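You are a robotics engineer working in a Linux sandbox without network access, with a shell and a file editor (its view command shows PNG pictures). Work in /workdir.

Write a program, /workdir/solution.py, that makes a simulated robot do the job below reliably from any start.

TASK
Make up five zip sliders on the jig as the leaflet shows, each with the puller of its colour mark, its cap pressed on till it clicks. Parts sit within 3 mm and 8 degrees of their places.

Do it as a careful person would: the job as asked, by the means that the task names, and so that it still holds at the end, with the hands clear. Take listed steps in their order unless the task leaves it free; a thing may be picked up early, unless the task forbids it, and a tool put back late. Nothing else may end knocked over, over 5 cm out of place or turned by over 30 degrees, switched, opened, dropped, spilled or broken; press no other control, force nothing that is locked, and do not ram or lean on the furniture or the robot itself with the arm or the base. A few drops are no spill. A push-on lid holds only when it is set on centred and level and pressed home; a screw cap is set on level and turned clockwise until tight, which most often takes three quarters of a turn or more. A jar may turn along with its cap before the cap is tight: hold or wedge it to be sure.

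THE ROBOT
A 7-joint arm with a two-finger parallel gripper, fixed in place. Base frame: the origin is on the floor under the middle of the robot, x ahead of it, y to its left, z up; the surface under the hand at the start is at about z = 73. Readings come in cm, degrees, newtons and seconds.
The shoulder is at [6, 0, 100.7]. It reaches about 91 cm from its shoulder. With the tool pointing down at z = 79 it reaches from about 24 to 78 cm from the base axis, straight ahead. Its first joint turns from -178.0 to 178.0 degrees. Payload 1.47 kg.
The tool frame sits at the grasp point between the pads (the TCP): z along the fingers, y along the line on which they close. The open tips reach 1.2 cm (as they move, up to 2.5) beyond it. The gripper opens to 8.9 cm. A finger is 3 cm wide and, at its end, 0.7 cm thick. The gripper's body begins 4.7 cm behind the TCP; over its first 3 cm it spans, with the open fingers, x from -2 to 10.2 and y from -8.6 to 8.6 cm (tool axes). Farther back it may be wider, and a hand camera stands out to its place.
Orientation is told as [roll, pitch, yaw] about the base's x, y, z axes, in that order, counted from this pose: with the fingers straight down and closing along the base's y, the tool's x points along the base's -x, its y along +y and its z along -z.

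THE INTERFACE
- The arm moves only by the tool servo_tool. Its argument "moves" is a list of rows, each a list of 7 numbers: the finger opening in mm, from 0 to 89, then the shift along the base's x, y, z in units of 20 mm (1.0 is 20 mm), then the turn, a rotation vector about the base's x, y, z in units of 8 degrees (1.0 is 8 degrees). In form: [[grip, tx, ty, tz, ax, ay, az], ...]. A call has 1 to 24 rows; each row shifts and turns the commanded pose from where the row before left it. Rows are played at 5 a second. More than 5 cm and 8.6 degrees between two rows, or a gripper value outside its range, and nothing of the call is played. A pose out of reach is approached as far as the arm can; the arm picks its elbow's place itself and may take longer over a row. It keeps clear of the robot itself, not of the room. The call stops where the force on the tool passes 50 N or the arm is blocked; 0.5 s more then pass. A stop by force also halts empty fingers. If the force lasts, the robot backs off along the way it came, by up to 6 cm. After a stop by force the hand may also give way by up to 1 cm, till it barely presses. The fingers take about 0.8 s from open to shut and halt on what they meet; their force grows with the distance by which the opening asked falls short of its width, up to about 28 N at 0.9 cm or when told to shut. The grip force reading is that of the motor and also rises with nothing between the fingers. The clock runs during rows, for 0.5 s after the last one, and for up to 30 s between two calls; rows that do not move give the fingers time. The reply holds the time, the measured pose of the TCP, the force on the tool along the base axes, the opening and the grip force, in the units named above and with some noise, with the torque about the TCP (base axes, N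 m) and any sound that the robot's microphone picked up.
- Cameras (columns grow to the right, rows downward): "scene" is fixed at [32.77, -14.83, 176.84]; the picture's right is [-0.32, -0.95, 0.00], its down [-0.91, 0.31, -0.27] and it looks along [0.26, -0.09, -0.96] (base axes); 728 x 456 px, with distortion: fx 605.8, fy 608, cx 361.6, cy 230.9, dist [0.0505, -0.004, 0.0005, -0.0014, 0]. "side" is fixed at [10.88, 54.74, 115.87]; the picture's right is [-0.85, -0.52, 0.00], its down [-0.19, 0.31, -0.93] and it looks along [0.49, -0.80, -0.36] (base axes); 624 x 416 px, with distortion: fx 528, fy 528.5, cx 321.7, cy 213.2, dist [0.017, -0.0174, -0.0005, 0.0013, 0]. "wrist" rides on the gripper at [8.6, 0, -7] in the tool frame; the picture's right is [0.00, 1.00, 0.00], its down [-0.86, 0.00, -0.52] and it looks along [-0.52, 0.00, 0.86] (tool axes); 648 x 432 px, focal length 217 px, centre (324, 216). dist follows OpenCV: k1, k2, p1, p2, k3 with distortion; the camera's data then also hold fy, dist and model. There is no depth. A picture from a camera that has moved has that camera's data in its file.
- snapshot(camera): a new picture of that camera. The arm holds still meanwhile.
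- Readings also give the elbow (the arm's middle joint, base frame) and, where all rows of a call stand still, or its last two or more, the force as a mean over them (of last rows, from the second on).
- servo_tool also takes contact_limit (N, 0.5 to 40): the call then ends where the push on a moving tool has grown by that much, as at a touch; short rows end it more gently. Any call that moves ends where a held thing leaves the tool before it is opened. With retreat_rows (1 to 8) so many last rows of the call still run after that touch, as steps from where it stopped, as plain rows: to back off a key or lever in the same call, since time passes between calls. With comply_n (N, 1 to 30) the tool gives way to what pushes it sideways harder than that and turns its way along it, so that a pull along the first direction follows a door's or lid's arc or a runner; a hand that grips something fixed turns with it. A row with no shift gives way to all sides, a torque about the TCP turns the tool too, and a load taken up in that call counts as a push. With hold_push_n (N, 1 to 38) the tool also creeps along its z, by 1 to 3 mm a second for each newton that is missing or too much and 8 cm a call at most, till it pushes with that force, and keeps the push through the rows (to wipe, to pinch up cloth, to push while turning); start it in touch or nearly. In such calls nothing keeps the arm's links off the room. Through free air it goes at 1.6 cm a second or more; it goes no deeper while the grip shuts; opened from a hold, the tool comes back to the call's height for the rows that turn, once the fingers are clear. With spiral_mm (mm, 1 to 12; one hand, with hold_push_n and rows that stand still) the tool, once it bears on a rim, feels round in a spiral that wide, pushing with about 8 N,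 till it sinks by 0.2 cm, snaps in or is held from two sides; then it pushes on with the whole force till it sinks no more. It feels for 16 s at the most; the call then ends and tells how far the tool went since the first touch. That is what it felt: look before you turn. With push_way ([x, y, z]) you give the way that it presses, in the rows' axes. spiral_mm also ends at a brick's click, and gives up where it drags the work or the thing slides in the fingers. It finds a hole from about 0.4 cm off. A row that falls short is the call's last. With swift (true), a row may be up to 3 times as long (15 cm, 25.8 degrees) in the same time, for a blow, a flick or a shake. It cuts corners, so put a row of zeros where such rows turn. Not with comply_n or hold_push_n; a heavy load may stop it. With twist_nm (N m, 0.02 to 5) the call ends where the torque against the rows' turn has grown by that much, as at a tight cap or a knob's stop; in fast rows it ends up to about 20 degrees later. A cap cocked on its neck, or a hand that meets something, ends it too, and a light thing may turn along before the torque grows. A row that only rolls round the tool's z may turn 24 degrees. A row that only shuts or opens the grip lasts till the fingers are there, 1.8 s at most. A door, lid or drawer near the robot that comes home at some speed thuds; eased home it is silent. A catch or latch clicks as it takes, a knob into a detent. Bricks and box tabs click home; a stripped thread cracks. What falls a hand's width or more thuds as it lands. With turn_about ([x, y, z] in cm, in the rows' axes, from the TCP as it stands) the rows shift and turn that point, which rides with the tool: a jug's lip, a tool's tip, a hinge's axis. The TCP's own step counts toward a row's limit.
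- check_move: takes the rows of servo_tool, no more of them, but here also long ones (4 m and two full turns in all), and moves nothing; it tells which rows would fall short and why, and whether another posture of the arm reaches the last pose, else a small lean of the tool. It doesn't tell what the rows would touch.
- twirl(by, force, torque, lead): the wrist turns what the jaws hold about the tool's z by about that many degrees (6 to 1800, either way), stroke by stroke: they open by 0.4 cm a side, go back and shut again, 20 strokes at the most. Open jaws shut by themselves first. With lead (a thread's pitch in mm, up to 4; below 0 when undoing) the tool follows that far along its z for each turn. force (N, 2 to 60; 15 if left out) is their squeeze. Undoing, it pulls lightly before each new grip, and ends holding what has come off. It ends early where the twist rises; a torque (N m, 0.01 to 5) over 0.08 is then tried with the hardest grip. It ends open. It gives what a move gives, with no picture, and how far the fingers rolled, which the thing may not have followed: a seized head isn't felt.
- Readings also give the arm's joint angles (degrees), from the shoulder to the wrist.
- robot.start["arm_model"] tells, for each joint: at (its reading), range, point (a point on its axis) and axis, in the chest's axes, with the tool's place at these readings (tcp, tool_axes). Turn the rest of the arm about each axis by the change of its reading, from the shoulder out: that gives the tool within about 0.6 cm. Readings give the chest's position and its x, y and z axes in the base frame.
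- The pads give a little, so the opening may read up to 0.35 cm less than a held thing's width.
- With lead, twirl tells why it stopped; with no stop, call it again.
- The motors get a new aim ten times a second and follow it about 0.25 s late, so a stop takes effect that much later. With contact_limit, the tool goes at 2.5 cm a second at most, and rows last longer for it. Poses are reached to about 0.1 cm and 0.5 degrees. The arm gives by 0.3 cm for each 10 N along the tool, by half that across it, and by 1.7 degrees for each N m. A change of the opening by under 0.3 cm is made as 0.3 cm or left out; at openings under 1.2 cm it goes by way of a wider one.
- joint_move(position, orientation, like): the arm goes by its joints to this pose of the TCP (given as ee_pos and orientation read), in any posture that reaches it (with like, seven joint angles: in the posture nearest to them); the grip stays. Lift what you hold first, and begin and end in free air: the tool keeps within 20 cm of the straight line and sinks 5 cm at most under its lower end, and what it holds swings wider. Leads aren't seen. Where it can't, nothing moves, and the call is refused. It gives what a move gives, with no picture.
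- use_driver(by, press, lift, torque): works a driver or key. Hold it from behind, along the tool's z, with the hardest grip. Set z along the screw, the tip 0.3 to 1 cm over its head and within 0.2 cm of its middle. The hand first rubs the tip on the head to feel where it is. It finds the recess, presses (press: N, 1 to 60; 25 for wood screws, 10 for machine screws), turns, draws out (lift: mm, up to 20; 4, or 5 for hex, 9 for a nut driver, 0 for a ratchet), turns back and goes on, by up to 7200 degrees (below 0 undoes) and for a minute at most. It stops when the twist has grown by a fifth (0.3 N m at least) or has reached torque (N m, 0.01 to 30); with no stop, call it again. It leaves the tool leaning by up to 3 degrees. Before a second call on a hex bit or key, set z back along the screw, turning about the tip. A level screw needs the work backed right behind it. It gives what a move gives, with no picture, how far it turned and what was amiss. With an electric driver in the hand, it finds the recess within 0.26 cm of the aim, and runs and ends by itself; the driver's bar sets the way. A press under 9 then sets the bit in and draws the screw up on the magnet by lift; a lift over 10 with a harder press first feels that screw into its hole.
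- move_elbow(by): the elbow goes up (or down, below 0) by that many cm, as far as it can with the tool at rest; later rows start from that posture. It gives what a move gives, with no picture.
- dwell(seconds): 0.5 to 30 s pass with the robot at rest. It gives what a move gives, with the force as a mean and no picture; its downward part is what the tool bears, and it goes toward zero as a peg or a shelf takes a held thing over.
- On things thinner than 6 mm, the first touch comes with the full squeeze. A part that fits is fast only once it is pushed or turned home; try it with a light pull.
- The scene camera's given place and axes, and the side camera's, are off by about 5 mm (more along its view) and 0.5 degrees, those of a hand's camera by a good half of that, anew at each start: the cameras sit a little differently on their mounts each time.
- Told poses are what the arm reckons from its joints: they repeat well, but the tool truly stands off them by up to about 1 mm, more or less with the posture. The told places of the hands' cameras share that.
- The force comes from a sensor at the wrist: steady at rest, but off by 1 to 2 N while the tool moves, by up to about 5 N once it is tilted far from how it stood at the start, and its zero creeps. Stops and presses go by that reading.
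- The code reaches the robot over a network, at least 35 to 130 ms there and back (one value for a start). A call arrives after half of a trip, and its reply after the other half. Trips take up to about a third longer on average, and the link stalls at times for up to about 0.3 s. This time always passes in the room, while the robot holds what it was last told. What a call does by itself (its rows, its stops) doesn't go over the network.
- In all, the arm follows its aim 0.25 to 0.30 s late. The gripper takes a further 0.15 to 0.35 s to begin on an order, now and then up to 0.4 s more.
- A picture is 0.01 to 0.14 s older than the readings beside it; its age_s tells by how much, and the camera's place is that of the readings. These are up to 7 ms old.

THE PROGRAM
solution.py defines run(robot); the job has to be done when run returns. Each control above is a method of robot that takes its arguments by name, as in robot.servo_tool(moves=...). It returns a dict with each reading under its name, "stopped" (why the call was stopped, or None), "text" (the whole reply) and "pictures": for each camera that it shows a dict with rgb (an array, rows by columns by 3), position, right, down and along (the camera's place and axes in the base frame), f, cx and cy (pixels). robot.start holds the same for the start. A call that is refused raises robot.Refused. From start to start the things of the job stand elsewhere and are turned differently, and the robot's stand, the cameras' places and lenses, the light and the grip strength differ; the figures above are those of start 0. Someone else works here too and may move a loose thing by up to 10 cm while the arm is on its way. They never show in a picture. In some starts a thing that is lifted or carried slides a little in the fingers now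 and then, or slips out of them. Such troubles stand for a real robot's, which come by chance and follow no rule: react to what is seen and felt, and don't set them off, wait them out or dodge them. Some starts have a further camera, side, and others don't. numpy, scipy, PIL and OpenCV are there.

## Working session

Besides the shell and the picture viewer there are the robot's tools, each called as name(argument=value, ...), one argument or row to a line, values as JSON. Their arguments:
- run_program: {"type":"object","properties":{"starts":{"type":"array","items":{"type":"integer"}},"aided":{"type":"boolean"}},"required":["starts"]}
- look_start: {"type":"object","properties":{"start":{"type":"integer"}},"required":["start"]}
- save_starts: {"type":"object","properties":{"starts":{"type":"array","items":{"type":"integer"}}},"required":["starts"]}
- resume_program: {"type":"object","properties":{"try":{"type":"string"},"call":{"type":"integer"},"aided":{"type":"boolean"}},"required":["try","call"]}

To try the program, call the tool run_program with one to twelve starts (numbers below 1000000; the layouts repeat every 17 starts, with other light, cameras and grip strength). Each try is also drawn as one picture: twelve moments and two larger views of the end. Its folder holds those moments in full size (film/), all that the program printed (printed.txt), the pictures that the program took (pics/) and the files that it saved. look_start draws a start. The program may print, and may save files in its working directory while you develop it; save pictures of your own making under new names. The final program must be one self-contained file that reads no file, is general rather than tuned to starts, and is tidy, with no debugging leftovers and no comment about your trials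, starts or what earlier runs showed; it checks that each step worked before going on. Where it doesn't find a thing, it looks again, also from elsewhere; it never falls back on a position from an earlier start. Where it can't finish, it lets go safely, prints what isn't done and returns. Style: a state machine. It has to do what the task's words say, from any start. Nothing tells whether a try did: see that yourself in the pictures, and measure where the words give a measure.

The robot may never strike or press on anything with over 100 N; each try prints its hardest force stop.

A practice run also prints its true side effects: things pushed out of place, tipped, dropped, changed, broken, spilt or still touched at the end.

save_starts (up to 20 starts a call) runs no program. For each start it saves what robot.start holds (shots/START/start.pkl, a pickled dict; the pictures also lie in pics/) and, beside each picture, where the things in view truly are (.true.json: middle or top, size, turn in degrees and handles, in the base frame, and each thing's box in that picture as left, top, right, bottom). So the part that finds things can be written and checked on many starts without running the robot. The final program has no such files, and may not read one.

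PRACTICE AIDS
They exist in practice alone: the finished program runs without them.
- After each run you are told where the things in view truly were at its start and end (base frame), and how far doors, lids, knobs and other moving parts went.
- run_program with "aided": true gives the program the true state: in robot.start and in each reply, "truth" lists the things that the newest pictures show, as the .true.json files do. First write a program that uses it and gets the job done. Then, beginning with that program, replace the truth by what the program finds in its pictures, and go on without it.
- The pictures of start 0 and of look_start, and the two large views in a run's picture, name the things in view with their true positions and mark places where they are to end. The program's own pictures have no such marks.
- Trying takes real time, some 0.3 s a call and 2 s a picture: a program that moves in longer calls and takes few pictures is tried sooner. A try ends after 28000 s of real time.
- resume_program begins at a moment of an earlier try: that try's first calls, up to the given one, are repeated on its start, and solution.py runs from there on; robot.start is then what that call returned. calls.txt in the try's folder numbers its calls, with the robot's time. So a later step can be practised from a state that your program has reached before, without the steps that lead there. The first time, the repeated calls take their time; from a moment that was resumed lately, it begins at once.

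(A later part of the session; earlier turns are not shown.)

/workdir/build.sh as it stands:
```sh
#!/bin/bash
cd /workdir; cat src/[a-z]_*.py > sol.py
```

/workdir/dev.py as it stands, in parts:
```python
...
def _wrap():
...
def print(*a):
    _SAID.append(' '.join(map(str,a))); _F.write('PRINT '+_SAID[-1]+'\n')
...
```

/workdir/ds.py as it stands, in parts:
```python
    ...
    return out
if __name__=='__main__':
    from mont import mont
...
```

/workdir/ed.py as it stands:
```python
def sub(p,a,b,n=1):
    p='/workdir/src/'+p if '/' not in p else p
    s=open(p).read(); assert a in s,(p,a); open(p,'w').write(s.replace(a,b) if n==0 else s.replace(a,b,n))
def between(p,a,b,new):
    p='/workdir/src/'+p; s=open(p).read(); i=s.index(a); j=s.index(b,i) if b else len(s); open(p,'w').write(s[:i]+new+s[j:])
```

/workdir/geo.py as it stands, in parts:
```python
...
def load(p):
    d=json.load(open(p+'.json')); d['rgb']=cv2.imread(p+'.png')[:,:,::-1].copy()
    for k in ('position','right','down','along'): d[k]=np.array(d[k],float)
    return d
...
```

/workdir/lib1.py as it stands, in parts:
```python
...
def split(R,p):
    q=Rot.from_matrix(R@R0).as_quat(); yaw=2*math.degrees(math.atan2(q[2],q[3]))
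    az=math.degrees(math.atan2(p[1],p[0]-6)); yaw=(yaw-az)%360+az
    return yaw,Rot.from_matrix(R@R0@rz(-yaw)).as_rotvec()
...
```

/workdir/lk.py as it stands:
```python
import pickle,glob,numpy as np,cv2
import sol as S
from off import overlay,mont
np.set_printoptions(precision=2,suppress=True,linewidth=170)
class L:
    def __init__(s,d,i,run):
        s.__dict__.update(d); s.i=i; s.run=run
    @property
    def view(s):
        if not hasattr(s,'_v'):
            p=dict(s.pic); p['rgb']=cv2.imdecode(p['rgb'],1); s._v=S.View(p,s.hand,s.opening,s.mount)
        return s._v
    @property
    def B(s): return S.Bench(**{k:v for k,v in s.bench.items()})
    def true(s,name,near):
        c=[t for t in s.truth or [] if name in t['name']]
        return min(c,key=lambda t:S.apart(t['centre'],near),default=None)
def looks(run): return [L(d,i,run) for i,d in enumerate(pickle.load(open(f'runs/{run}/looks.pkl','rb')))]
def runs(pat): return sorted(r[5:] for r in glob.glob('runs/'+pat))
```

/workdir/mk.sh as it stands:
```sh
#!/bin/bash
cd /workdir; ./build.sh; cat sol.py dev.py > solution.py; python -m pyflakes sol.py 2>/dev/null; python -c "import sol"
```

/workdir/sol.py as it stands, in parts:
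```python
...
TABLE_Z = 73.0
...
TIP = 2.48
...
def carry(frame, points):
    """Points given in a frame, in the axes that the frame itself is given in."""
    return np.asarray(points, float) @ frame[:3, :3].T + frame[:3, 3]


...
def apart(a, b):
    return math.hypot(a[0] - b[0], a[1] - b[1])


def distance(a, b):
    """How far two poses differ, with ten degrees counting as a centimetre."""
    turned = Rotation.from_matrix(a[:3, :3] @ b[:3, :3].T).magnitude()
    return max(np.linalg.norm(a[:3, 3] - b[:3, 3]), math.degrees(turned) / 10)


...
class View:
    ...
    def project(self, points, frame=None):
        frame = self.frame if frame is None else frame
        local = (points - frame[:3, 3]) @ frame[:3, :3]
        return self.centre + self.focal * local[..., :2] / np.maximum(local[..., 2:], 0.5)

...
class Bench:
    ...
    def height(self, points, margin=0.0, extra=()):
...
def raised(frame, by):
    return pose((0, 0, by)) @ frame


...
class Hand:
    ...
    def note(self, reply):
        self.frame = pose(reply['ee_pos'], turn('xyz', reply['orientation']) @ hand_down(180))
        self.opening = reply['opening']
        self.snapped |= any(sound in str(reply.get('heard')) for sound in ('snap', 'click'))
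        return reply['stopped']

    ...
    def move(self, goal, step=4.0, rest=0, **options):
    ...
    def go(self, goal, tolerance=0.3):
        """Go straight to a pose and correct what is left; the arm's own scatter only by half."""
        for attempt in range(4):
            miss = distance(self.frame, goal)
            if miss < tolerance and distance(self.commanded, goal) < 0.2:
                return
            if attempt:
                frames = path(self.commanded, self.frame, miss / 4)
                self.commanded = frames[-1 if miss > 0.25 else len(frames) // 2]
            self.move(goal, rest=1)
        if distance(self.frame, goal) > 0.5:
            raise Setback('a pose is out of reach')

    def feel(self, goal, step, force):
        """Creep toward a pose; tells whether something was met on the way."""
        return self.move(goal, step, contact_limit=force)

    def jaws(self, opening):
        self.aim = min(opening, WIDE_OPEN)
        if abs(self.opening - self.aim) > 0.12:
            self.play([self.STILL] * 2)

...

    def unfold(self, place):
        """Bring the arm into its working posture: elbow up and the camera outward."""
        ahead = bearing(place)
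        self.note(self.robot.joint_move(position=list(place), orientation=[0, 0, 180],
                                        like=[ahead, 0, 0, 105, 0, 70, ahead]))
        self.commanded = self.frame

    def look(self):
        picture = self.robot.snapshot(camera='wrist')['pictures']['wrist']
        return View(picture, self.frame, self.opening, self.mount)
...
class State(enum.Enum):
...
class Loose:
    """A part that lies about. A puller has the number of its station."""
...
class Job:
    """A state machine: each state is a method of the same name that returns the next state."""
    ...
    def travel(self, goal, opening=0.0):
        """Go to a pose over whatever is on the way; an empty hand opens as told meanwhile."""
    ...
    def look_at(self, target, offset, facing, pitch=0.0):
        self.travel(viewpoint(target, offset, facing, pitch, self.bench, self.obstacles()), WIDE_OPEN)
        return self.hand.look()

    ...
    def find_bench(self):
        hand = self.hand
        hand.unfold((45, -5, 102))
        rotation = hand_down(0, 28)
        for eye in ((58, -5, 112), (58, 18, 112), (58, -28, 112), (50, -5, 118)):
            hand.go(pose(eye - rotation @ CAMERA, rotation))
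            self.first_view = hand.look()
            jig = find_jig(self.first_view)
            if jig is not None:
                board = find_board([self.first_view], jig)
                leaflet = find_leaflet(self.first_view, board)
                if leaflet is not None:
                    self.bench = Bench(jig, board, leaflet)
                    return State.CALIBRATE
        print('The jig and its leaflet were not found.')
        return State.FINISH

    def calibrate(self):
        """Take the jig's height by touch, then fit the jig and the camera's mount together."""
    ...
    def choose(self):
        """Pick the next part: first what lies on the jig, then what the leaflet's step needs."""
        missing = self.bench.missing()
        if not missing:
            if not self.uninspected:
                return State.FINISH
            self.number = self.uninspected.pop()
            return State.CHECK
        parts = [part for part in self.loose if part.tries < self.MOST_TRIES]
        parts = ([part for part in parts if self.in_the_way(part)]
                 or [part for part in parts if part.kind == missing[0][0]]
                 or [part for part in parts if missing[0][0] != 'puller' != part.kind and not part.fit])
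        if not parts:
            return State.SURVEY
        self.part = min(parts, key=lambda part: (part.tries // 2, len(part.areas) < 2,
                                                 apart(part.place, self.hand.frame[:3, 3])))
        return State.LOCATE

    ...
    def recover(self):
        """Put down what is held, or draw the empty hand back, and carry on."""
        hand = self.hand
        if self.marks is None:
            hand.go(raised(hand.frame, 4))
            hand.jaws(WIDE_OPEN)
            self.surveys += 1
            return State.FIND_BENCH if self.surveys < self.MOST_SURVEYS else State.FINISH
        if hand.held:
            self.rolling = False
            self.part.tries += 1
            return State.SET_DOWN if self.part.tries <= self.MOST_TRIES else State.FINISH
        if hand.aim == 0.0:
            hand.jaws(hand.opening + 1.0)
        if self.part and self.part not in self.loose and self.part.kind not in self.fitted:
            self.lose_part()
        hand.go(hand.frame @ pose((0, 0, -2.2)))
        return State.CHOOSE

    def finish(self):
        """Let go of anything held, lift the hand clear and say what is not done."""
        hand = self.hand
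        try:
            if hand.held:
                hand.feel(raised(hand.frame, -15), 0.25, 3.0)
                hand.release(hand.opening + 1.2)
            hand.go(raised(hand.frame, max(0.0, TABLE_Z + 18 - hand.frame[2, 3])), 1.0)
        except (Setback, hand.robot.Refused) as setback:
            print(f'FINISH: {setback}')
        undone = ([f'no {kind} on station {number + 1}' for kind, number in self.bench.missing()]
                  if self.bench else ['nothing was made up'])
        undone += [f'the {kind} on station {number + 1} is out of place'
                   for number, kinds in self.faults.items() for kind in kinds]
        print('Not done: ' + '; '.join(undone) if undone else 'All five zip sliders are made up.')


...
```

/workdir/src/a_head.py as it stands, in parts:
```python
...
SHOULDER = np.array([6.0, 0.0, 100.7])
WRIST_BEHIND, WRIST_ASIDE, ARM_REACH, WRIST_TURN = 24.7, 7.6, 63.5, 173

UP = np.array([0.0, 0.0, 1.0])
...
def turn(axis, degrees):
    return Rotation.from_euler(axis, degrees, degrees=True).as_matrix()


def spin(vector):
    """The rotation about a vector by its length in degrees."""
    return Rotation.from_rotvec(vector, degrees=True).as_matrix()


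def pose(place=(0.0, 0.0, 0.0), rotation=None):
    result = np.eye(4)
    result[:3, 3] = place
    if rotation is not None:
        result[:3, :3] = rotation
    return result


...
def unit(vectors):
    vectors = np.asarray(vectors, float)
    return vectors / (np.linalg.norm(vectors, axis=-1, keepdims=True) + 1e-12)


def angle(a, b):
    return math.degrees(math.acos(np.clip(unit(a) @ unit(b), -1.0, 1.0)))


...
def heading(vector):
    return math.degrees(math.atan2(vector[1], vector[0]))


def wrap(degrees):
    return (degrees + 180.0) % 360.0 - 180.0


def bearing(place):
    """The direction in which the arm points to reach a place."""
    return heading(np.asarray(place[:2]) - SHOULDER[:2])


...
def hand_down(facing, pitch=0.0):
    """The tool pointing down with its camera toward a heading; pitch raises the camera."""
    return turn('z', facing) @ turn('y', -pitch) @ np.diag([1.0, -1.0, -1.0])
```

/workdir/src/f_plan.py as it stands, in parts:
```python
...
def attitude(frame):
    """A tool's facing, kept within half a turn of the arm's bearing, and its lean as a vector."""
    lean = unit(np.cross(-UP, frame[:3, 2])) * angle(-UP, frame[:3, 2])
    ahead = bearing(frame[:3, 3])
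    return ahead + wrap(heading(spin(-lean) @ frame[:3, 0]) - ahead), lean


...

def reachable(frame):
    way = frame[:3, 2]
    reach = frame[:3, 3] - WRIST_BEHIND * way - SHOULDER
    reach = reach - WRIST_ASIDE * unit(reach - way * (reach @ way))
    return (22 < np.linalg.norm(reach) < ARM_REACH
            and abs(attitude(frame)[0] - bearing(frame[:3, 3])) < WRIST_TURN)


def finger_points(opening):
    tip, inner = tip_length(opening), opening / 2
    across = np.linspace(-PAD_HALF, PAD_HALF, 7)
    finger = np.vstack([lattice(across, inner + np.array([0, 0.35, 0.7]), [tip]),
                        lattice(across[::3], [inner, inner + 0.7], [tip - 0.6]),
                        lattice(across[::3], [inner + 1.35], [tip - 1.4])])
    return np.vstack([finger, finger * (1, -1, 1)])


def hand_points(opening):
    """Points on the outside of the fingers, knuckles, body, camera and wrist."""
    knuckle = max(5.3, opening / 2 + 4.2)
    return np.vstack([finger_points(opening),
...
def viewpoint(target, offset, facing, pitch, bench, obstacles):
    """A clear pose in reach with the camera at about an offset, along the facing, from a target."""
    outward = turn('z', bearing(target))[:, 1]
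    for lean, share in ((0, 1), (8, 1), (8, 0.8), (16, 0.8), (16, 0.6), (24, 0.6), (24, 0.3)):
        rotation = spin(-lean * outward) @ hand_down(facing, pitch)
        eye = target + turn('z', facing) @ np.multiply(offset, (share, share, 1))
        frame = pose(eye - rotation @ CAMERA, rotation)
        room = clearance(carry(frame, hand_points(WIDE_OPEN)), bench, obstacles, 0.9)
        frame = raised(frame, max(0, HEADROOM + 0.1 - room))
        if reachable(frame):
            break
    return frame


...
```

```bash
cd /workdir; grep -c E runs/015_start13/j.txt; grep -A1 E runs/015_start13/j.txt | grep -v "^--" | sed 's/\.0//g' | cut -c1-130 | head -70
```

```text
68
   E [4, 19, -15, 114, 6, 48, 55] -> [4, 19, -15, 114, 6, 48, 55] dt 1 moved 01 None
18 [57, -9, 80] fa -59 lean 0 J [4, 19, -15, 114, 6, 48, 55] 0.1
   E [-30, 8, -19, 118, 26, 43, -66] -> [-30, 8, -19, 118, 26, 43, -66] dt 0.9 moved 04 None
29 [46, -37, 88] fa 44 lean 20 J [-30, 8, -19, 118, 26, 43, -66] 0.1
   E [-26, 26, -15, 94, 26, 47, -55] -> [-26, 26, -15, 94, 26, 47, -55] dt 0.9 moved 05 None
30 [59, -37, 88] fa 36 lean 20 J [-26, 26, -15, 94, 26, 47, -55] 0.1
   E [-22, 4, 38, 172, 4, -30, -4] -> [-22, 4, 38, 172, 4, -30, -4] dt 0.9 moved 02 None
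44 [43, 10, 76] fa 0 lean 36 J [-22, 4, 38, 172, 4, -30, -4] 0.1
   E [42, -8, -19, 150, -4, 37, 12] -> [42, -8, -19, 151, -5, 37, 12] dt 0.9 moved 05 None
47 [39, 14, 78] fa -8 lean 0 J [42, -8, -19, 151, -5, 37, 12] 0.1
   E [34, -8, -27, 150, -7, 37, -3] -> [34, -8, -27, 150, -7, 37, -2] dt 1 moved 01 None
49 [41, 5, 78] fa 8 lean 0 J [34, -8, -27, 150, -7, 37, -2] 0.1
   E [1, -1, 31, 176, 0, -32, 0] -> [1, -1, 32, 176, 1, -32, 0] dt 0.9 moved 01 None
80 [36, 19, 76] fa -0 lean 36 J [1, -1, 32, 176, 1, -32, 0] 0.2
   E [57, -14, -17, 156, -7, 37, 15] -> [57, -14, -17, 156, -7, 37, 15] dt 0.9 moved 02 None
82 [31, 21, 78] fa -9 lean 0 J [57, -14, -17, 156, -7, 37, 15] 0.2
   E [48, -15, -27, 156, -11, 38, 0] -> [48, -15, -26, 156, -11, 38, 0] dt 1 moved 05 None
84 [36, 12, 78] fa 9 lean 0 J [48, -15, -26, 156, -11, 38, 0] 0.2
   E [61, -4, -30, 144, -3, 39, -77] -> [61, -4, -30, 144, -3, 39, -77] dt 0.9 moved 01 None
87 [39, 20, 79] fa 80 lean 0 J [61, -4, -30, 144, -3, 39, -77] 0.2
   E [44, 20, -48, 120, 19, 48, -15] -> [34, 17, -37, 120, 14, 47, -11] dt 1.1 moved 04 None
99 [55, -1, 80] fa 2 lean 0 J [34, 17, -37, 120, 14, 47, -11] 0.2
   E [39, -3, -41, 148, -4, 22, 4] -> [39, -3, -41, 148, -4, 22, 4] dt 1 moved 06 None
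103 [49, -1, 79] fa -0 lean 12 J [39, -3, -41, 148, -4, 22, 4] 0.2
   E [42, 5, -38, 133, 5, 43, 2] -> [42, 5, -38, 133, 5, 43, 2] dt 0.9 moved 01 None
105 [50, 3, 80] fa -6 lean 0 J [42, 5, -38, 133, 5, 43, 2] 0.2
   E [33, 6, -42, 133, 6, 43, -12] -> [33, 6, -42, 133, 6, 43, -12] dt 1 moved 07 None
106 [49, -7, 80] fa 7 lean 0 J [33, 6, -42, 133, 6, 43, -12] 0.1
   E [32, 17, -36, 119, 13, 48, -13] -> [32, 17, -36, 119, 13, 48, -13] dt 0.9 moved 01 None
108 [56, -2, 81] fa 4 lean 0 J [32, 17, -36, 119, 13, 48, -13] 0.2
   E [32, 18, -35, 121, 15, 45, -12] -> [6, 15, -8, 121, 3, 44, -3] dt 1.3 moved 05 None
122 [55, -1, 78] fa 1 lean 0 J [6, 15, -8, 121, 3, 44, -3] 0.2
   E [-41, -5, 32, 173, -8, -25, 7] -> [-40, -5, 32, 173, -8, -25, 7] dt 0.9 moved 03 None
138 [43, -5, 78] fa -0 lean 36 J [-40, -5, 32, 173, -8, -25, 7] 0.2
   E [-12, 4, 26, 142, -5, 22, 4] -> [-13, 4, 26, 143, -5, 22, 4] dt 0.9 moved 04 None
142 [50, 11, 78] fa 0 lean 12 J [-13, 4, 26, 143, -5, 22, 4] 0.2
   E [-7, 11, 28, 128, -8, 43, 12] -> [-7, 11, 28, 128, -8, 43, 12] dt 0.9 moved 05 None
144 [49, 16, 79] fa -6 lean 0 J [-7, 11, 28, 128, -8, 43, 12] 0.1
   E [-15, 10, 23, 128, -6, 43, -2] -> [-15, 10, 23, 128, -6, 43, -2] dt 0.9 moved 04 None
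145 [52, 6, 79] fa 6 lean 0 J [-15, 10, 23, 128, -6, 43, -2] 0.2
   E [-25, 24, 42, 114, -21, 50, -138] -> [-14, 21, 30, 114, -13, 49, -143] dt 1.2 moved 02 None
150 [56, 13, 80] fa 152 lean 0 J [-14, 21, 30, 114, -13, 49, -143] 0.2
   E [23, 54, 14, 56, -26, 81, -35] -> [23, 54, 14, 56, -26, 81, -35] dt 0.9 moved 03 None
198 [65, 28, 80] fa 49 lean 17 J [23, 54, 14, 56, -26, 81, -35] 0.1
   E [22, 22, 14, 112, -7, 46, 10] -> [22, 22, 14, 112, -7, 46, 10] dt 0.9 moved 01 None
227 [49, 31, 78] fa -5 lean 0 J [22, 22, 14, 112, -7, 46, 10] 0.2
   E [10, 34, 25, 95, -17, 55, -70] -> [19, 32, 14, 96, -9, 54, -74] dt 1.1 moved 04 None
232 [57, 30, 79] fa 80 lean 0 J [19, 32, 14, 96, -9, 54, -74] 0.2
   E [-4, 19, -18, 113, 8, 49, -26] -> [-4, 19, -18, 113, 8, 49, -26] dt 0.9 moved 08 None
351 [55, -18, 80] fa 20 lean 0 J [-4, 19, -18, 113, 8, 49, -26] 0.3
   E [-3, 20, -18, 114, 8, 48, -25] -> [-3, 20, -18, 114, 8, 47, -25] dt 1 moved 01 None
355 [55, -18, 79] fa 20 lean 1 J [-3, 20, -18, 114, 8, 47, -25] 0.3
   E [-3, 21, -17, 114, 8, 46, -25] -> [-3, 21, -17, 114, 8, 46, -25] dt 0.9 moved 01 None
362 [55, -18, 78] fa 20 lean 1 J [-3, 21, -17, 114, 8, 46, -25] 0.3
   E [-4, 26, -16, 106, 9, 49, -25] -> [-4, 26, -16, 106, 9, 49, -25] dt 0.9 moved 02 None
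368 [59, -18, 78] fa 19 lean 0 J [-4, 26, -16, 106, 9, 49, -25] 0.3
   E [-7, 9, -15, 131, 17, 27, -35] -> [-7, 9, -15, 131, 17, 27, -35] dt 1 moved 03 None
375 [54, -18, 80] fa 21 lean 15 J [-7, 9, -15, 131, 17, 27, -35] 0.3
   E [-8, 0, -40, 128, 22, 41, -64] -> [-8, 0, -40, 128, 22, 41, -64] dt 1 moved 05 None
380 [42, -35, 88] fa 44 lean 20 J [-8, 0, -40, 128, 22, 41, -64] 0.3
   E [-5, 20, -37, 106, 34, 47, -60] -> [-24, 17, -15, 107, 24, 43, -54] dt 1.3 moved 06 None
382 [55, -35, 88] fa 35 lean 20 J [-24, 17, -15, 107, 24, 43, -54] 0.3
   E [7, 2, 15, 127, -15, 34, 34] -> [7, 2, 15, 127, -15, 34, 34] dt 0.9 moved 02 None
387 [55, 18, 88] fa -21 lean 20 J [7, 2, 15, 127, -15, 34, 34] 0.3
   E [10, -22, 20, 150, -5, 34, 34] -> [10, -22, 20, 149, -5, 34, 34] dt 0.9 moved 04 None
389 [42, 18, 88] fa -27 lean 20 J [10, -22, 20, 149, -5, 34, 34] 0.2
   E [-20, -26, 43, 169, 132, 4, -106] -> [-16, -24, 37, 167, 139, 2, -116] dt 1 moved 04 None
400 [36, 0, 78] fa -0 lean 36 J [-16, -24, 37, 167, 139, 2, -116] 0.3
   E [120, -34, -102, 127, 138, -54, 14] -> [134, -20, -124, 124, 157, -47, -5] dt 1.3 moved 01 None
411 [39, 0, 79] fa -150 lean 0 J [134, -20, -124, 124, 157, -47, -5] 0.4
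```

```bash
cd /workdir; python - <<'E'
from ed import *
sub('a_head.py','''WRIST_BEHIND, WRIST_ASIDE, ARM_REACH, WRIST_TURN = 24.7, 7.6, 63.5, 173
''','''UPPER_ARM, FOREARM, FOREARM_DIP, ARM_REACH = 29.77, 35.12, 12.75, 63.5
WRIST_BEHIND, WRIST_ASIDE, WRIST_BEND, WRIST_TURN = 24.7, 7.6, 17, 170
HOME = (45.0, -5.0, 102.0)
''')
between('f_plan.py','def reachable(frame):','def finger_points','''def reachable(frame):
    """Whether the arm gets to a pose with its elbow up and its wrist neither straight nor flipped."""
    way = frame[:3, 2]
    flange = frame[:3, 3] - WRIST_BEHIND * way - SHOULDER
    outward = forearm = unit(flange * (1, 1, 0))
    for _ in range(3):
        aside = unit(forearm - way * (forearm @ way))
        reach = flange - WRIST_ASIDE * aside
        span = np.linalg.norm(reach)
        if span < 20 or aside @ outward < 0.1:
            return False
        corner = math.acos(min(1.0, (FOREARM ** 2 + span ** 2 - UPPER_ARM ** 2) / (2 * FOREARM * span)))
        slope = math.asin(reach[2] / span) - corner - math.radians(FOREARM_DIP)
        forearm = unit(reach * (1, 1, 0)) * math.cos(slope) + UP * math.sin(slope)
    roll = attitude(frame)[0] - bearing(frame[:3, 3])
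    roll += wrap(-heading([frame[:3, 0] @ aside, frame[:3, 0] @ np.cross(way, aside)]) - roll)
    return span < ARM_REACH and angle(forearm, way) > WRIST_BEND and abs(roll) < WRIST_TURN


''')
between('f_plan.py','''    outward = turn('z', bearing(target))[:, 1]''','''        frame = pose(eye - rotation''','''    outward, across, _ = turn('z', bearing(target)).T
    for lean, shift in ((0, 0), (8, 0), (-6, 1.5), (8, -1), (-12, 3), (16, -1), (-18, 5), (16, -3), (24, -3),
                        (-24, 7), (24, -6)):
        rotation = spin(-lean * across) @ hand_down(facing, pitch)
        eye = target + turn('z', facing) @ offset + shift * outward
''')
E
./build.sh; cat > t22.py <<'E'
import re,sol as S,numpy as np,inspect
src=inspect.getsource(S.reachable).replace('return span <','return span,angle(forearm,way),roll #').replace('def reachable','def rr'); exec(src,S.__dict__)
P=eval(re.search(r'\nP=(.*)\n',open('solution.py').read()).group(1))
J=[l for l in open('runs/015_start13/j.txt') if ' E ' not in l]
for (t,p,o),j in list(zip(P,J))[:84:3]:
    g=S.pose(np.add(p,(0,0,5)),S.turn('xyz',o)@S.hand_down(180)); r=S.rr(g); print(j.split('fa')[1].strip(),r and np.round(r))
E
python t22.py; python -c "
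import pickle;print(pickle.load(open('runs/012_start1/looks.pkl','rb'))[59]['truth'][0])"
```

```text
6 lean 28 J [-5, -20, -2, 131, 4, 41, -9] 0.0 [38. 41. 10.]
-59 lean 0 J [4, 19, -15, 114, 6, 48, 55] 0.1 [ 46.  48. -59.]
44 lean 20 J [-30, 8, -19, 118, 26, 43, -66] 0.1 [44. 43. 62.]
-16 lean 20 J [14, 5, 5, 123, -12, 33, 27] 0.1 [ 42.  33. -26.]
-8 lean 0 J [42, -8, -19, 151, -5, 37, 12] 0.1 [29. 37. -8.]
-100 lean 3 J [34, -4, -4, 144, 5, 40, 95] 0.2 [ 32.  40. -95.]
-9 lean 0 J [57, -14, -17, 156, -7, 37, 15] 0.2 [26. 37. -9.]
2 lean 0 J [34, 17, -37, 120, 14, 47, -11] 0.2 [43. 46.  1.]
7 lean 0 J [33, 6, -42, 133, 6, 43, -12] 0.1 [37. 42.  8.]
1 lean 0 J [4, 21, -5, 113, 3, 46, -3] 0.2 [46. 46.  1.]
0 lean 12 J [-13, 4, 26, 143, -5, 22, 4] 0.2 [33. 21.  0.]
152 lean 0 J [-14, 21, 30, 114, -13, 49, -143] 0.2 [ 45.  47. 152.]
7 lean 0 J [-9, 21, 2, 112, -2, 46, -6] 0.2 [46. 46.  7.]
-5 lean 0 J [17, 33, 14, 96, -10, 53, 11] 0.2 [52. 52. -5.]
-100 lean 1 J [34, 32, -4, 95, 2, 53, 99] 0.2 [  52.   53. -101.]
5 lean 0 J [14, 22, 12, 112, -6, 46, -2] 0.2 [46. 46.  6.]
13 lean 0 J [-2, 23, -12, 110, 6, 48, -18] 0.2 [47. 47. 13.]
-0 lean 12 J [13, 27, -8, 107, 6, 34, -3] 0.2 [48. 33. -1.]
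-6 lean 0 J [31, 9, 5, 131, -1, 40, 7] 0.2 [38. 40. -6.]
0 lean 1 J [31, 22, 3, 110, -2, 47, 1] 0.3 [47. 46.  0.]
6 lean 0 J [26, 14, 2, 124, -1, 42, -6] 0.3 [41. 42.  6.]
-0 lean 12 J [18, -2, -4, 150, -1, 20, 1] 0.3 [29. 20. -0.]
6 lean 0 J [19, 7, 0, 131, 0, 42, -7] 0.3 [38. 42.  6.]
20 lean 1 J [-3, 20, -18, 114, 8, 47, -25] 0.3 [46. 47. 19.]
21 lean 15 J [-7, 9, -15, 131, 17, 27, -35] 0.3 [38. 26. 32.]
35 lean 20 J [-24, 17, -15, 107, 24, 43, -54] 0.3 [48. 42. 50.]
-27 lean 20 J [10, -22, 20, 149, -5, 34, 34] 0.2 [ 30.  35. -42.]
-0 lean 36 J [-16, -24, 37, 167, 139, 2, -116] 0.3 False
{'name': 'zip slider', 'centre': [64.0, 2.6, 75.6], 'size': [2.5, 3.2, 1.8], 'yaw': -90.0, 'tilt': 0, 'foot_top_z': [74.7, 76.5]}
```

```bash
cd /workdir; python - <<'E'
from ed import *
sub('a_head.py','HOME = (45.0, -5.0, 102.0)\n','')
sub('g_hand.py',"""        self.opening = reply['opening']
""","""        self.opening, self.joints = reply['opening'], reply['joint angles']
""")
sub('g_hand.py',"""        if distance(self.frame, goal) > 0.5:
            raise""","""        if distance(self.frame, goal) > 0.5:
            self.commanded = self.frame
            raise""")
between('g_hand.py','    def unfold(self, place):','    def look(self):','''    def twisted(self):
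        """Whether the elbow has wandered far aside or the wrist has flipped."""
        return abs(self.joints[2]) > 45 or abs(self.joints[4]) > 100 or self.joints[5] < 5

    def unfold(self):
        """Draw up and back, then take the working posture: elbow up and the camera outward."""
        ahead = bearing(self.frame[:3, 3])
        place = SHOULDER + turn('z', ahead) @ (39, 0, 1)
        if self.frame[2, 3] < place[2] - 8:
            self.move(raised(self.commanded, 6))
            self.move(pose(place, self.frame[:3, :3]))
        self.note(self.robot.joint_move(position=place.tolist(), orientation=[0, 0, wrap(ahead + 180)],
                                        like=[ahead, 0, 0, 105, 0, 70, 0]))
        self.commanded = self.frame

''')
sub('h_job.py','hand.unfold((45, -5, 102))','hand.unfold()')
sub('h_job.py','''        missing = self.bench.missing()
        if not missing:''','''        if self.hand.twisted():
            self.hand.unfold()
        missing = self.bench.missing()
        if not missing:''')
sub('h_job.py','''        hand.go(hand.frame @ pose((0, 0, -2.2)))
        return State.CHOOSE''','''        hand.move(hand.commanded @ pose((0, 0, -2.2)), rest=1)
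        hand.commanded = hand.frame
        return State.CHOOSE''')
sub('h_job.py','''            hand.go(raised(hand.frame, max(0.0, TABLE_Z + 18 - hand.frame[2, 3])), 1.0)''','''            hand.move(raised(hand.commanded, max(0.0, TABLE_Z + 18 - hand.frame[2, 3])))''')
E
./build.sh; cat > drops.py <<'E'

def run(robot):
    global _F,_J
    _F=open('log.txt','w'); _wrap(); J=_J=Job(robot); J.state=''; h=J.hand
    rng=np.random.default_rng(int(abs(robot.start['joint angles'][0]*1000+robot.start['pictures']['scene']['position'][0]*1e4)))
    try:
        J.find_bench(); J.calibrate(); B=J.bench
        T={}
        things=[[p.kind,p.place.copy()] for p in J.loose]
        def near(kind,at,v):
            name={'slider':'zip slider','cap':'slider cap','puller':'puller'}[kind]
            others=[t[1] for t in things if t[1] is not at and t[0]==kind]
            c=[t for t in v.truth if name in t['name'] and all(apart(t['centre'],o)>1.5 for o in others)]
            return min(c,key=lambda t:apart(t['centre'],at),default=None)
        for n in range(26):
            kind='slider' if n%5<3 else ('puller' if n%5==3 else 'cap')
            th=[t for t in things if t[0]==kind and 38<apart(t[1],SHOULDER)<66 and t[1][0]<B.jig[0,3]+11]
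            if not th: continue
            th=th[rng.integers(len(th))]
            try:
                if h.twisted(): h.unfold()
                J.state='FIND'; J.loose=[Loose(k,p) for k,p in things]
                t=near(kind,th[1],J.look_at(np.r_[th[1][:2],74],(0,0,14),bearing(th[1]),8))
                c=np.array(t['centre']); th[1]=c; fa=t['yaw']+90; fa=bearing(c)+wrap(2*(fa-bearing(c)))/2
                g=pose((c[0],c[1],max(t['foot_top_z'][0]+.05,c[2]-.6)+TIP),hand_down(fa)); J.travel(raised(g,2.5),4.4); h.feel(g,.4,4); h.jaws(0)
                if h.opening<.3: h.move(raised(h.commanded,3)); continue
                h.move(raised(h.commanded,4))
                to=carry(B.jig,(rng.uniform(-14,4),rng.uniform(-18,34),0)); to[2]=B.height(to,2.5)+rng.uniform(5,7)
                if kind=='puller': to[1]=B.jig[1,3]+rng.uniform(-34,10)
                g=pose(to,hand_down(bearing(to)+rng.choice([-90,90])+rng.uniform(-30,30),rng.uniform(0,60) if kind!='puller' else rng.uniform(0,20)))
                h.move(pose((*h.frame[:2,3],82),h.frame[:3,:3])); h.move(pose((*to[:2],82),g[:3,:3])); h.move(raised(g,-rng.uniform(0,2.5)*0-1.0))
                h.jaws(h.opening+1.5); at=carry(h.frame,(0,0,TIP)); h.move(raised(h.commanded,3)); th[1]=at
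                t=near(kind,at,J.look_at(np.r_[at[:2],74],(0,0,16),bearing(at),8)); c=np.array(t['centre']); th[1]=c
                J.loose=[Loose(k,p) for k,p in things]
                J.state='DROP'; J.part=Loose(kind,c); gr=np.r_[c[:2]+rng.uniform(-1,1,2),min(B.height(c),B.jig[2,3])]
                vs=[(gr,(0,0,12.5),bearing(gr),12)]+[(np.r_[c[:2],gr[2]],(2.5,s*5.5,12),bearing(gr),0) for s in(1,-1)]
                for a in vs: J.look_at(*a)
            except (Setback,TypeError) as e:
                print(n,e); h.held=None; h.jaws(4); h.move(raised(h.commanded,4))
    except Exception: print(traceback.format_exc()[-900:])
    finally:
        _F.close(); pickle.dump(_LOG,open('looks.pkl','wb'))
    builtins.print('t=%.0f pics=%d'%(h.t,len(_LOG)),[x[-300:] for x in _SAID][-3:])
E
cat sol.py dev.py drops.py > solution.py
```

```text
(no output)
```

run_program(
  starts=[3,5,7,8,11,12],
  aided=true,
)

```text
start 3: the program ran to its end; ended at 751 s after 568 calls; force stops 0; side effects: none; picture: runs/016_start3/film.png
truly, at the start (base frame, cm): zip slider middle [47.3, 31.4, 74.4], turned 34.0 degrees; red enamel puller middle [52.7, -33.9, 74.8], turned -87.0 degrees; zip slider middle [55.3, 31.6, 74.3], turned -167.0 degrees; yellow enamel puller middle [63.7, -28.5, 74.8], turned -91.0 degrees; zip slider middle [71.4, 25.4, 74.8], turned -46.0 degrees; green enamel puller middle [52.7, -39.9, 74.8], turned -88.0 degrees; zip slider middle [47.0, -13.1, 74.8], turned 131.0 degrees; blue enamel puller middle [52.7, -28.0, 74.8], turned -90.0 degrees; zip slider middle [46.1, 9.9, 74.5], turned -106.0 degrees; orange enamel puller middle [63.7, -35.4, 74.8], turned -88.0 degrees; slider cap middle [75.1, 4.1, 73.4], turned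 153.0 degrees; slider cap middle [57.0, 26.8, 74.3], turned 175.0 degrees; slider cap middle [58.3, 9.7, 74.3], turned -161.0 degrees; slider cap middle [70.8, -12.4, 74.3], turned -21.0 degrees; slider cap middle [53.6, 12.1, 74.3], turned 13.0 degrees; slider jig middle [59.3, -7.5, 74.8], turned -90.0 degrees
truly, at the end (base frame, cm): zip slider middle [47.3, 31.4, 74.4], turned 34.0 degrees; red enamel puller middle [51.6, -40.4, 74.7], turned -71.0 degrees; zip slider middle [55.3, 31.6, 74.3], turned -167.0 degrees; yellow enamel puller middle [51.2, -38.3, 74.8], turned 111.0 degrees; zip slider middle [71.4, 25.4, 74.8], turned -46.0 degrees; green enamel puller middle [44.4, -19.7, 73.2], turned 163.0 degrees; zip slider middle [53.4, 11.8, 74.8], turned -147.0 degrees; blue enamel puller middle [52.7, -28.0, 74.8], turned -90.0 degrees; zip slider middle [58.6, -16.4, 75.6], turned 180.0 degrees; orange enamel puller middle [63.7, -35.4, 74.8], turned -88.0 degrees; slider cap middle [75.1, 4.1, 73.4], turned 153.0 degrees; slider cap middle [57.0, 26.8, 74.3], turned 175.0 degrees; slider cap middle [48.9, -22.9, 74.3], turned -37.0 degrees; slider cap middle [70.8, -12.4, 74.3], turned -21.0 degrees; slider cap middle [45.8, 3.3, 73.5], turned 9.0 degrees; slider jig middle [59.3, -7.5, 74.8], turned -90.0 degrees
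t=751 pics=133 ['18 stopped in row 1: the held thing left the tool; the commanded pose is now the measured one', "19 'NoneType' object is not subscriptable"]

start 5: the program ran to its end; ended at 701 s after 512 calls; force stops 0; side effects: none; picture: runs/016_start5/film.png
truly, at the start (base frame, cm): zip slider middle [60.5, 23.4, 74.8], turned -173.0 degrees; red enamel puller middle [52.7, -38.9, 74.8], turned -87.0 degrees; zip slider middle [50.4, 24.7, 74.8], turned -43.0 degrees; yellow enamel puller middle [63.7, -33.5, 74.8], turned -91.0 degrees; zip slider middle [70.7, 21.4, 74.8], turned 74.0 degrees; green enamel puller middle [52.7, -44.9, 74.8], turned -88.0 degrees; zip slider middle [50.2, -21.3, 74.8], turned 5.0 degrees; blue enamel puller middle [52.7, -33.0, 74.8], turned -90.0 degrees; zip slider middle [49.3, -7.0, 74.8], turned -68.0 degrees; orange enamel puller middle [63.7, -40.4, 74.8], turned -88.0 degrees; slider cap middle [74.5, -13.5, 73.4], turned 175.0 degrees; slider cap middle [49.4, 14.2, 74.3], turned -135.0 degrees; slider cap middle [66.5, 24.8, 74.3], turned -145.0 degrees; slider cap middle [68.9, -15.8, 74.3], turned 73.0 degrees; slider cap middle [55.8, 22.5, 74.3], turned 8.0 degrees
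truly, at the end (base frame, cm): zip slider middle [55.5, -16.3, 75.6], turned -170.0 degrees; red enamel puller middle [51.4, -9.7, 74.1], turned -9.0 degrees; zip slider middle [50.4, 24.7, 74.8], turned -43.0 degrees; yellow enamel puller middle [63.7, -33.5, 74.8], turned -91.0 degrees; zip slider middle [70.7, 21.4, 74.8], turned 74.0 degrees; green enamel puller middle [61.8, -44.3, 74.8], turned -52.0 degrees; zip slider middle [45.6, 20.8, 74.3], turned -153.0 degrees; blue enamel puller middle [52.7, -33.0, 74.8], turned -90.0 degrees; zip slider middle [58.1, -16.0, 75.6], turned -19.0 degrees; orange enamel puller middle [63.7, -40.4, 74.8], turned -88.0 degrees; slider cap middle [74.5, -13.5, 73.4], turned 175.0 degrees; slider cap middle [49.4, 14.2, 74.3], turned -135.0 degrees; slider cap middle [59.0, -24.7, 75.6], turned -45.0 degrees; slider cap middle [42.8, 24.3, 73.5], turned 147.0 degrees; slider cap middle [58.7, -22.0, 75.2], turned 112.0 degrees; slider jig middle [59.3, -12.5, 74.8], turned -90.0 degrees
t=702 pics=117 ['11 stopped in row 1: the held thing left the tool; the commanded pose is now the measured one']

start 7: the program ran to its end; ended at 633 s after 448 calls; force stops 0; side effects: none; picture: runs/016_start7/film.png
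truly, at the start (base frame, cm): zip slider middle [48.1, -30.1, 74.8], turned 158.0 degrees; red enamel puller middle [52.7, -48.9, 74.8], turned -87.0 degrees; zip slider middle [69.8, 13.4, 74.8], turned -64.0 degrees; yellow enamel puller middle [63.7, -43.5, 74.8], turned -91.0 degrees; zip slider middle [62.2, 5.0, 74.8], turned 40.0 degrees; green enamel puller middle [52.7, -54.9, 74.8], turned -88.0 degrees; zip slider middle [46.2, 8.7, 74.5], turned -175.0 degrees; blue enamel puller middle [52.7, -43.0, 74.8], turned -90.0 degrees; zip slider middle [49.7, 16.3, 73.9], turned -87.0 degrees; orange enamel puller middle [63.7, -50.4, 74.8], turned -88.0 degrees; slider cap middle [74.3, -12.1, 73.4], turned -101.0 degrees; slider cap middle [71.4, 7.1, 74.3], turned -11.0 degrees; slider cap middle [50.6, -20.3, 74.3], turned 18.0 degrees; slider cap middle [69.0, -24.1, 74.3], turned 118.0 degrees; slider cap middle [57.1, 6.3, 74.3], turned -97.0 degrees; slider jig middle [59.3, -22.5, 74.8], turned -90.0 degrees
truly, at the end (base frame, cm): zip slider middle [61.7, -36.2, 76.5], turned 142.0 degrees; red enamel puller middle [52.7, -48.9, 74.8], turned -87.0 degrees; zip slider middle [41.8, -29.2, 73.9], turned -55.0 degrees; yellow enamel puller middle [63.7, -43.5, 74.8], turned -91.0 degrees; zip slider middle [70.6, -36.7, 74.7], turned 84.0 degrees; green enamel puller middle [52.7, -54.9, 74.8], turned -88.0 degrees; zip slider middle [58.3, -40.4, 75.5], turned -85.0 degrees; blue enamel puller middle [46.6, -56.4, 74.0], turned 143.0 degrees; zip slider middle [57.6, -16.2, 75.9], turned -76.0 degrees; orange enamel puller middle [63.7, -50.4, 74.8], turned -88.0 degrees; slider cap middle [74.3, -12.1, 73.4], turned -101.0 degrees; slider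 cap middle [71.4, 7.1, 74.3], turned -11.0 degrees; slider cap middle [48.9, -22.0, 74.3], turned 80.0 degrees; slider cap middle [69.0, -24.1, 74.3], turned 118.0 degrees; slider cap middle [53.8, 7.5, 74.3], turned 9.0 degrees; slider jig middle [59.3, -22.5, 74.8], turned -90.0 degrees
t=633 pics=105 ["14 'NoneType' object is not subscriptable", '19 stopped in row 1: the held thing left the tool; the commanded pose is now the measured one', '24 stopped in row 1: the held thing left the tool; the commanded pose is now the measured one']

start 8: the program ran to its end; ended at 774 s after 593 calls; force stops 0; side effects: none; picture: runs/016_start8/film.png
truly, at the start (base frame, cm): zip slider middle [46.1, -0.7, 74.4], turned -28.0 degrees; red enamel puller middle [52.7, -38.9, 74.8], turned -87.0 degrees; zip slider middle [48.0, -6.0, 74.8], turned -53.0 degrees; yellow enamel puller middle [63.7, -33.5, 74.8], turned -91.0 degrees; zip slider middle [57.6, 15.2, 74.8], turned 56.0 degrees; green enamel puller middle [52.7, -44.9, 74.8], turned -88.0 degrees; zip slider middle [65.0, 23.7, 74.8], turned -110.0 degrees; blue enamel puller middle [52.7, -33.0, 74.8], turned -90.0 degrees; zip slider middle [72.0, 21.3, 74.8], turned -75.0 degrees; orange enamel puller middle [63.7, -40.4, 74.8], turned -88.0 degrees; slider cap middle [75.1, -20.0, 73.4], turned 156.0 degrees; slider cap middle [47.1, 17.1, 74.3], turned 91.0 degrees; slider cap middle [73.6, 12.2, 74.0], turned 93.0 degrees; slider cap middle [69.7, -9.6, 74.3], turned -134.0 degrees; slider cap middle [56.9, 9.0, 74.3], turned -78.0 degrees; slider jig middle [59.3, -12.5, 74.8], turned -90.0 degrees
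truly, at the end (base frame, cm): zip slider middle [43.4, 16.2, 73.9], turned -132.0 degrees; red enamel puller middle [58.0, -46.0, 74.1], turned -40.0 degrees; zip slider middle [54.9, 15.0, 74.8], turned -9.0 degrees; yellow enamel puller middle [63.7, -33.5, 74.8], turned -91.0 degrees; zip slider middle [64.4, 1.1, 76.1], turned 147.0 degrees; green enamel puller middle [53.7, -16.1, 74.9], turned 145.0 degrees; zip slider middle [57.6, -12.0, 75.9], turned 156.0 degrees; blue enamel puller middle [51.5, -13.7, 74.1], turned 4.0 degrees; zip slider middle [72.0, 21.3, 74.8], turned -75.0 degrees; orange enamel puller middle [63.7, -40.4, 74.8], turned -88.0 degrees; slider cap middle [75.1, -20.0, 73.4], turned 156.0 degrees; slider cap middle [47.1, 17.1, 74.3], turned 91.0 degrees; slider cap middle [73.7, 12.2, 74.0], turned 93.0 degrees; slider cap middle [51.3, -23.6, 74.3], turned -37.0 degrees; slider cap middle [48.9, -29.3, 74.3], turned 166.0 degrees; slider jig middle [59.3, -12.5, 74.8], turned -90.0 degrees
t=774 pics=133 ['9 stopped in row 1: the held thing left the tool; the commanded pose is now the measured one', '14 stopped in row 1: the held thing left the tool; the commanded pose is now the measured one']

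start 11: the program ran to its end; ended at 649 s after 488 calls; force stops 0; side effects: none; picture: runs/016_start11/film.png
truly, at the start (base frame, cm): zip slider middle [70.9, 9.5, 74.8], turned 101.0 degrees; red enamel puller middle [52.7, -38.9, 74.8], turned -87.0 degrees; zip slider middle [74.1, 17.6, 74.3], turned -12.0 degrees; yellow enamel puller middle [63.7, -33.5, 74.8], turned -91.0 degrees; zip slider middle [45.9, 21.4, 74.4], turned -37.0 degrees; green enamel puller middle [52.7, -44.9, 74.8], turned -88.0 degrees; zip slider middle [46.4, -9.8, 74.6], turned 118.0 degrees; blue enamel puller middle [52.7, -33.0, 74.8], turned -90.0 degrees; zip slider middle [59.8, 12.2, 74.8], turned 172.0 degrees; orange enamel puller middle [63.7, -40.4, 74.8], turned -88.0 degrees; slider cap middle [72.2, -7.6, 74.3], turned -96.0 degrees; slider cap middle [61.6, 22.2, 74.3], turned -147.0 degrees; slider cap middle [53.3, 5.1, 74.3], turned 12.0 degrees; slider cap middle [71.0, -2.0, 74.3], turned -151.0 degrees; slider cap middle [67.1, 14.7, 74.3], turned -104.0 degrees; slider jig middle [59.3, -12.5, 74.8], turned -90.0 degrees
truly, at the end (base frame, cm): zip slider middle [70.9, 9.5, 74.8], turned 101.0 degrees; red enamel puller middle [62.1, -20.7, 75.9], turned -21.0 degrees; zip slider middle [74.1, 17.6, 74.3], turned -11.0 degrees; yellow enamel puller middle [63.7, -33.5, 74.8], turned -91.0 degrees; zip slider middle [47.6, -27.8, 75.1], turned 69.0 degrees; green enamel puller middle [56.0, -35.7, 74.1], turned -6.0 degrees; zip slider middle [51.3, -0.7, 75.2], turned 155.0 degrees; blue enamel puller middle [58.7, -36.6, 74.1], turned -34.0 degrees; zip slider middle [49.3, -7.5, 74.8], turned 148.0 degrees; orange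 enamel puller middle [63.7, -40.4, 74.8], turned -88.0 degrees; slider cap middle [72.2, -7.6, 74.3], turned -96.0 degrees; slider cap middle [67.8, 17.3, 74.3], turned -140.0 degrees; slider cap middle [56.3, -18.3, 75.1], turned 129.0 degrees; slider cap middle [71.0, -2.0, 74.3], turned -151.0 degrees; slider cap middle [67.1, 14.7, 74.3], turned -104.0 degrees; slider jig middle [59.3, -12.5, 74.8], turned -90.0 degrees
t=649 pics=109 ['9 stopped in row 1: the held thing left the tool; the commanded pose is now the measured one', '11 stopped in row 1: the held thing left the tool; the commanded pose is now the measured one']

start 12: the program ran to its end; ended at 686 s after 520 calls; force stops 0; side effects: none; picture: runs/016_start12/film.png
truly, at the start (base frame, cm): zip slider middle [53.8, -13.1, 74.8], turned -74.0 degrees; red enamel puller middle [57.7, -38.9, 74.8], turned -87.0 degrees; zip slider middle [52.4, 26.5, 74.3], turned 124.0 degrees; yellow enamel puller middle [68.7, -33.5, 74.8], turned -91.0 degrees; zip slider middle [66.9, 26.1, 74.4], turned 54.0 degrees; green enamel puller middle [57.7, -44.9, 74.8], turned -88.0 degrees; zip slider middle [75.3, 22.4, 74.8], turned -149.0 degrees; blue enamel puller middle [57.7, -33.0, 74.8], turned -90.0 degrees; zip slider middle [53.9, 5.3, 74.8], turned 79.0 degrees; orange enamel puller middle [68.7, -40.4, 74.8], turned -88.0 degrees; slider cap middle [74.1, -10.3, 74.3], turned 132.0 degrees; slider cap middle [61.8, 11.5, 74.3], turned -42.0 degrees; slider cap middle [60.3, 20.5, 74.3], turned -116.0 degrees; slider cap middle [74.3, -16.6, 74.3], turned -161.0 degrees; slider cap middle [66.1, 17.0, 74.3], turned 28.0 degrees
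truly, at the end (base frame, cm): zip slider middle [71.8, -28.4, 75.1], turned 156.0 degrees; red enamel puller middle [67.6, -38.4, 74.7], turned -73.0 degrees; zip slider middle [52.4, 26.6, 74.3], turned 123.0 degrees; yellow enamel puller middle [68.7, -33.5, 74.8], turned -91.0 degrees; zip slider middle [66.9, 26.2, 74.4], turned 54.0 degrees; green enamel puller middle [57.7, -44.9, 74.8], turned -88.0 degrees; zip slider middle [75.3, 22.4, 74.8], turned -149.0 degrees; blue enamel puller middle [56.4, -8.7, 74.1], turned -4.0 degrees; zip slider middle [64.3, -17.4, 75.9], turned -138.0 degrees; orange enamel puller middle [68.7, -40.4, 74.8], turned -87.0 degrees; slider cap middle [74.1, -10.3, 74.3], turned 132.0 degrees; slider cap middle [61.8, 11.5, 74.3], turned -42.0 degrees; slider cap middle [62.3, -4.3, 75.2], turned 175.0 degrees; slider cap middle [74.3, -16.6, 74.3], turned -161.0 degrees; slider cap middle [50.7, -6.9, 73.5], turned -172.0 degrees; slider jig middle [64.3, -12.5, 74.8], turned -90.0 degrees
t=686 pics=121 ["4 'NoneType' object is not subscriptable", "19 'NoneType' object is not subscriptable", '24 stopped in row 1: the held thing left the tool; the commanded pose is now the measured one']
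```

```bash
cd /workdir; cat > dr.py <<'E'
from lk import *
NAME={'slider':'zip slider','cap':'slider cap','puller':'puller'}
def samples(kind=None,pat='016*'):
    out=[]
    for r in runs(pat):
        L=[l for l in looks(r)]; i=0
        while i<len(L)-2:
            if all(x.state=='DROP' for x in L[i:i+3]):
                l=L[i]; t=l.true(NAME[l.part[0]],l.part[1])
                if t and (kind is None or l.part[0]==kind): out.append((l.part[0],t,L[i:i+3]))
                i+=3
            else: i+=1
    return out
def crop(v,c,half=42,z=2):
    u=v.project(np.array(c,float)); im=cv2.getRectSubPix(np.uint8(255*(v.rgb[:,:,::-1]/255)**.75),(2*half+1,2*half+1),(float(u[0]),float(u[1])))
    return cv2.resize(im,None,fx=z,fy=z,interpolation=cv2.INTER_CUBIC)
def sheet(ims,n,path='v/a.png'):
    ims=list(ims)
    while len(ims)%n: ims.append(ims[0]*0)
    cv2.imwrite(path,np.vstack([np.hstack(ims[k:k+n]) for k in range(0,len(ims),n)]))
if __name__=='__main__':
    for k in NAME: print(k,[s[1]['tilt'] for s in samples(k)])
    ims=[]
    for n,(k,t,L) in enumerate(samples('slider')):
        if t['tilt']>50:
            im=crop(L[0].view,t['centre']); cv2.putText(im,'%d t%d'%(n,t['tilt']),(2,12),0,.45,(0,255,255)); ims.append(im)
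    sheet(ims,8)
E
python dr.py
```

```text
slider [0, 90, 0, 0, 0, 0, 0, 90, 144, 22, 90, 0, 0, 0, 11, 23, 0, 90, 18, 90, 0, 0, 144, 144, 144, 144, 142, 17, 0, 0, 0, 15, 0, 0, 18, 0, 0, 144, 0, 0, 90, 180, 0, 0, 0, 0, 0, 0, 23, 0, 144, 0, 20, 21, 0, 17, 0, 0, 0, 0, 21, 0, 90, 13, 0, 0, 0, 144, 0, 0, 19, 21, 144, 13, 16, 0, 0, 0, 0, 138, 180, 0, 16, 0, 0, 21]
cap [0, 0, 0, 0, 0, 90, 90, 19, 0, 0, 0, 90, 0, 90, 24, 0, 0, 0, 0]
puller [0, 0, 0, 14, 0, 0, 0, 180, 0, 14, 9, 0, 0, 0, 21, 0, 12, 18, 0, 0]
```

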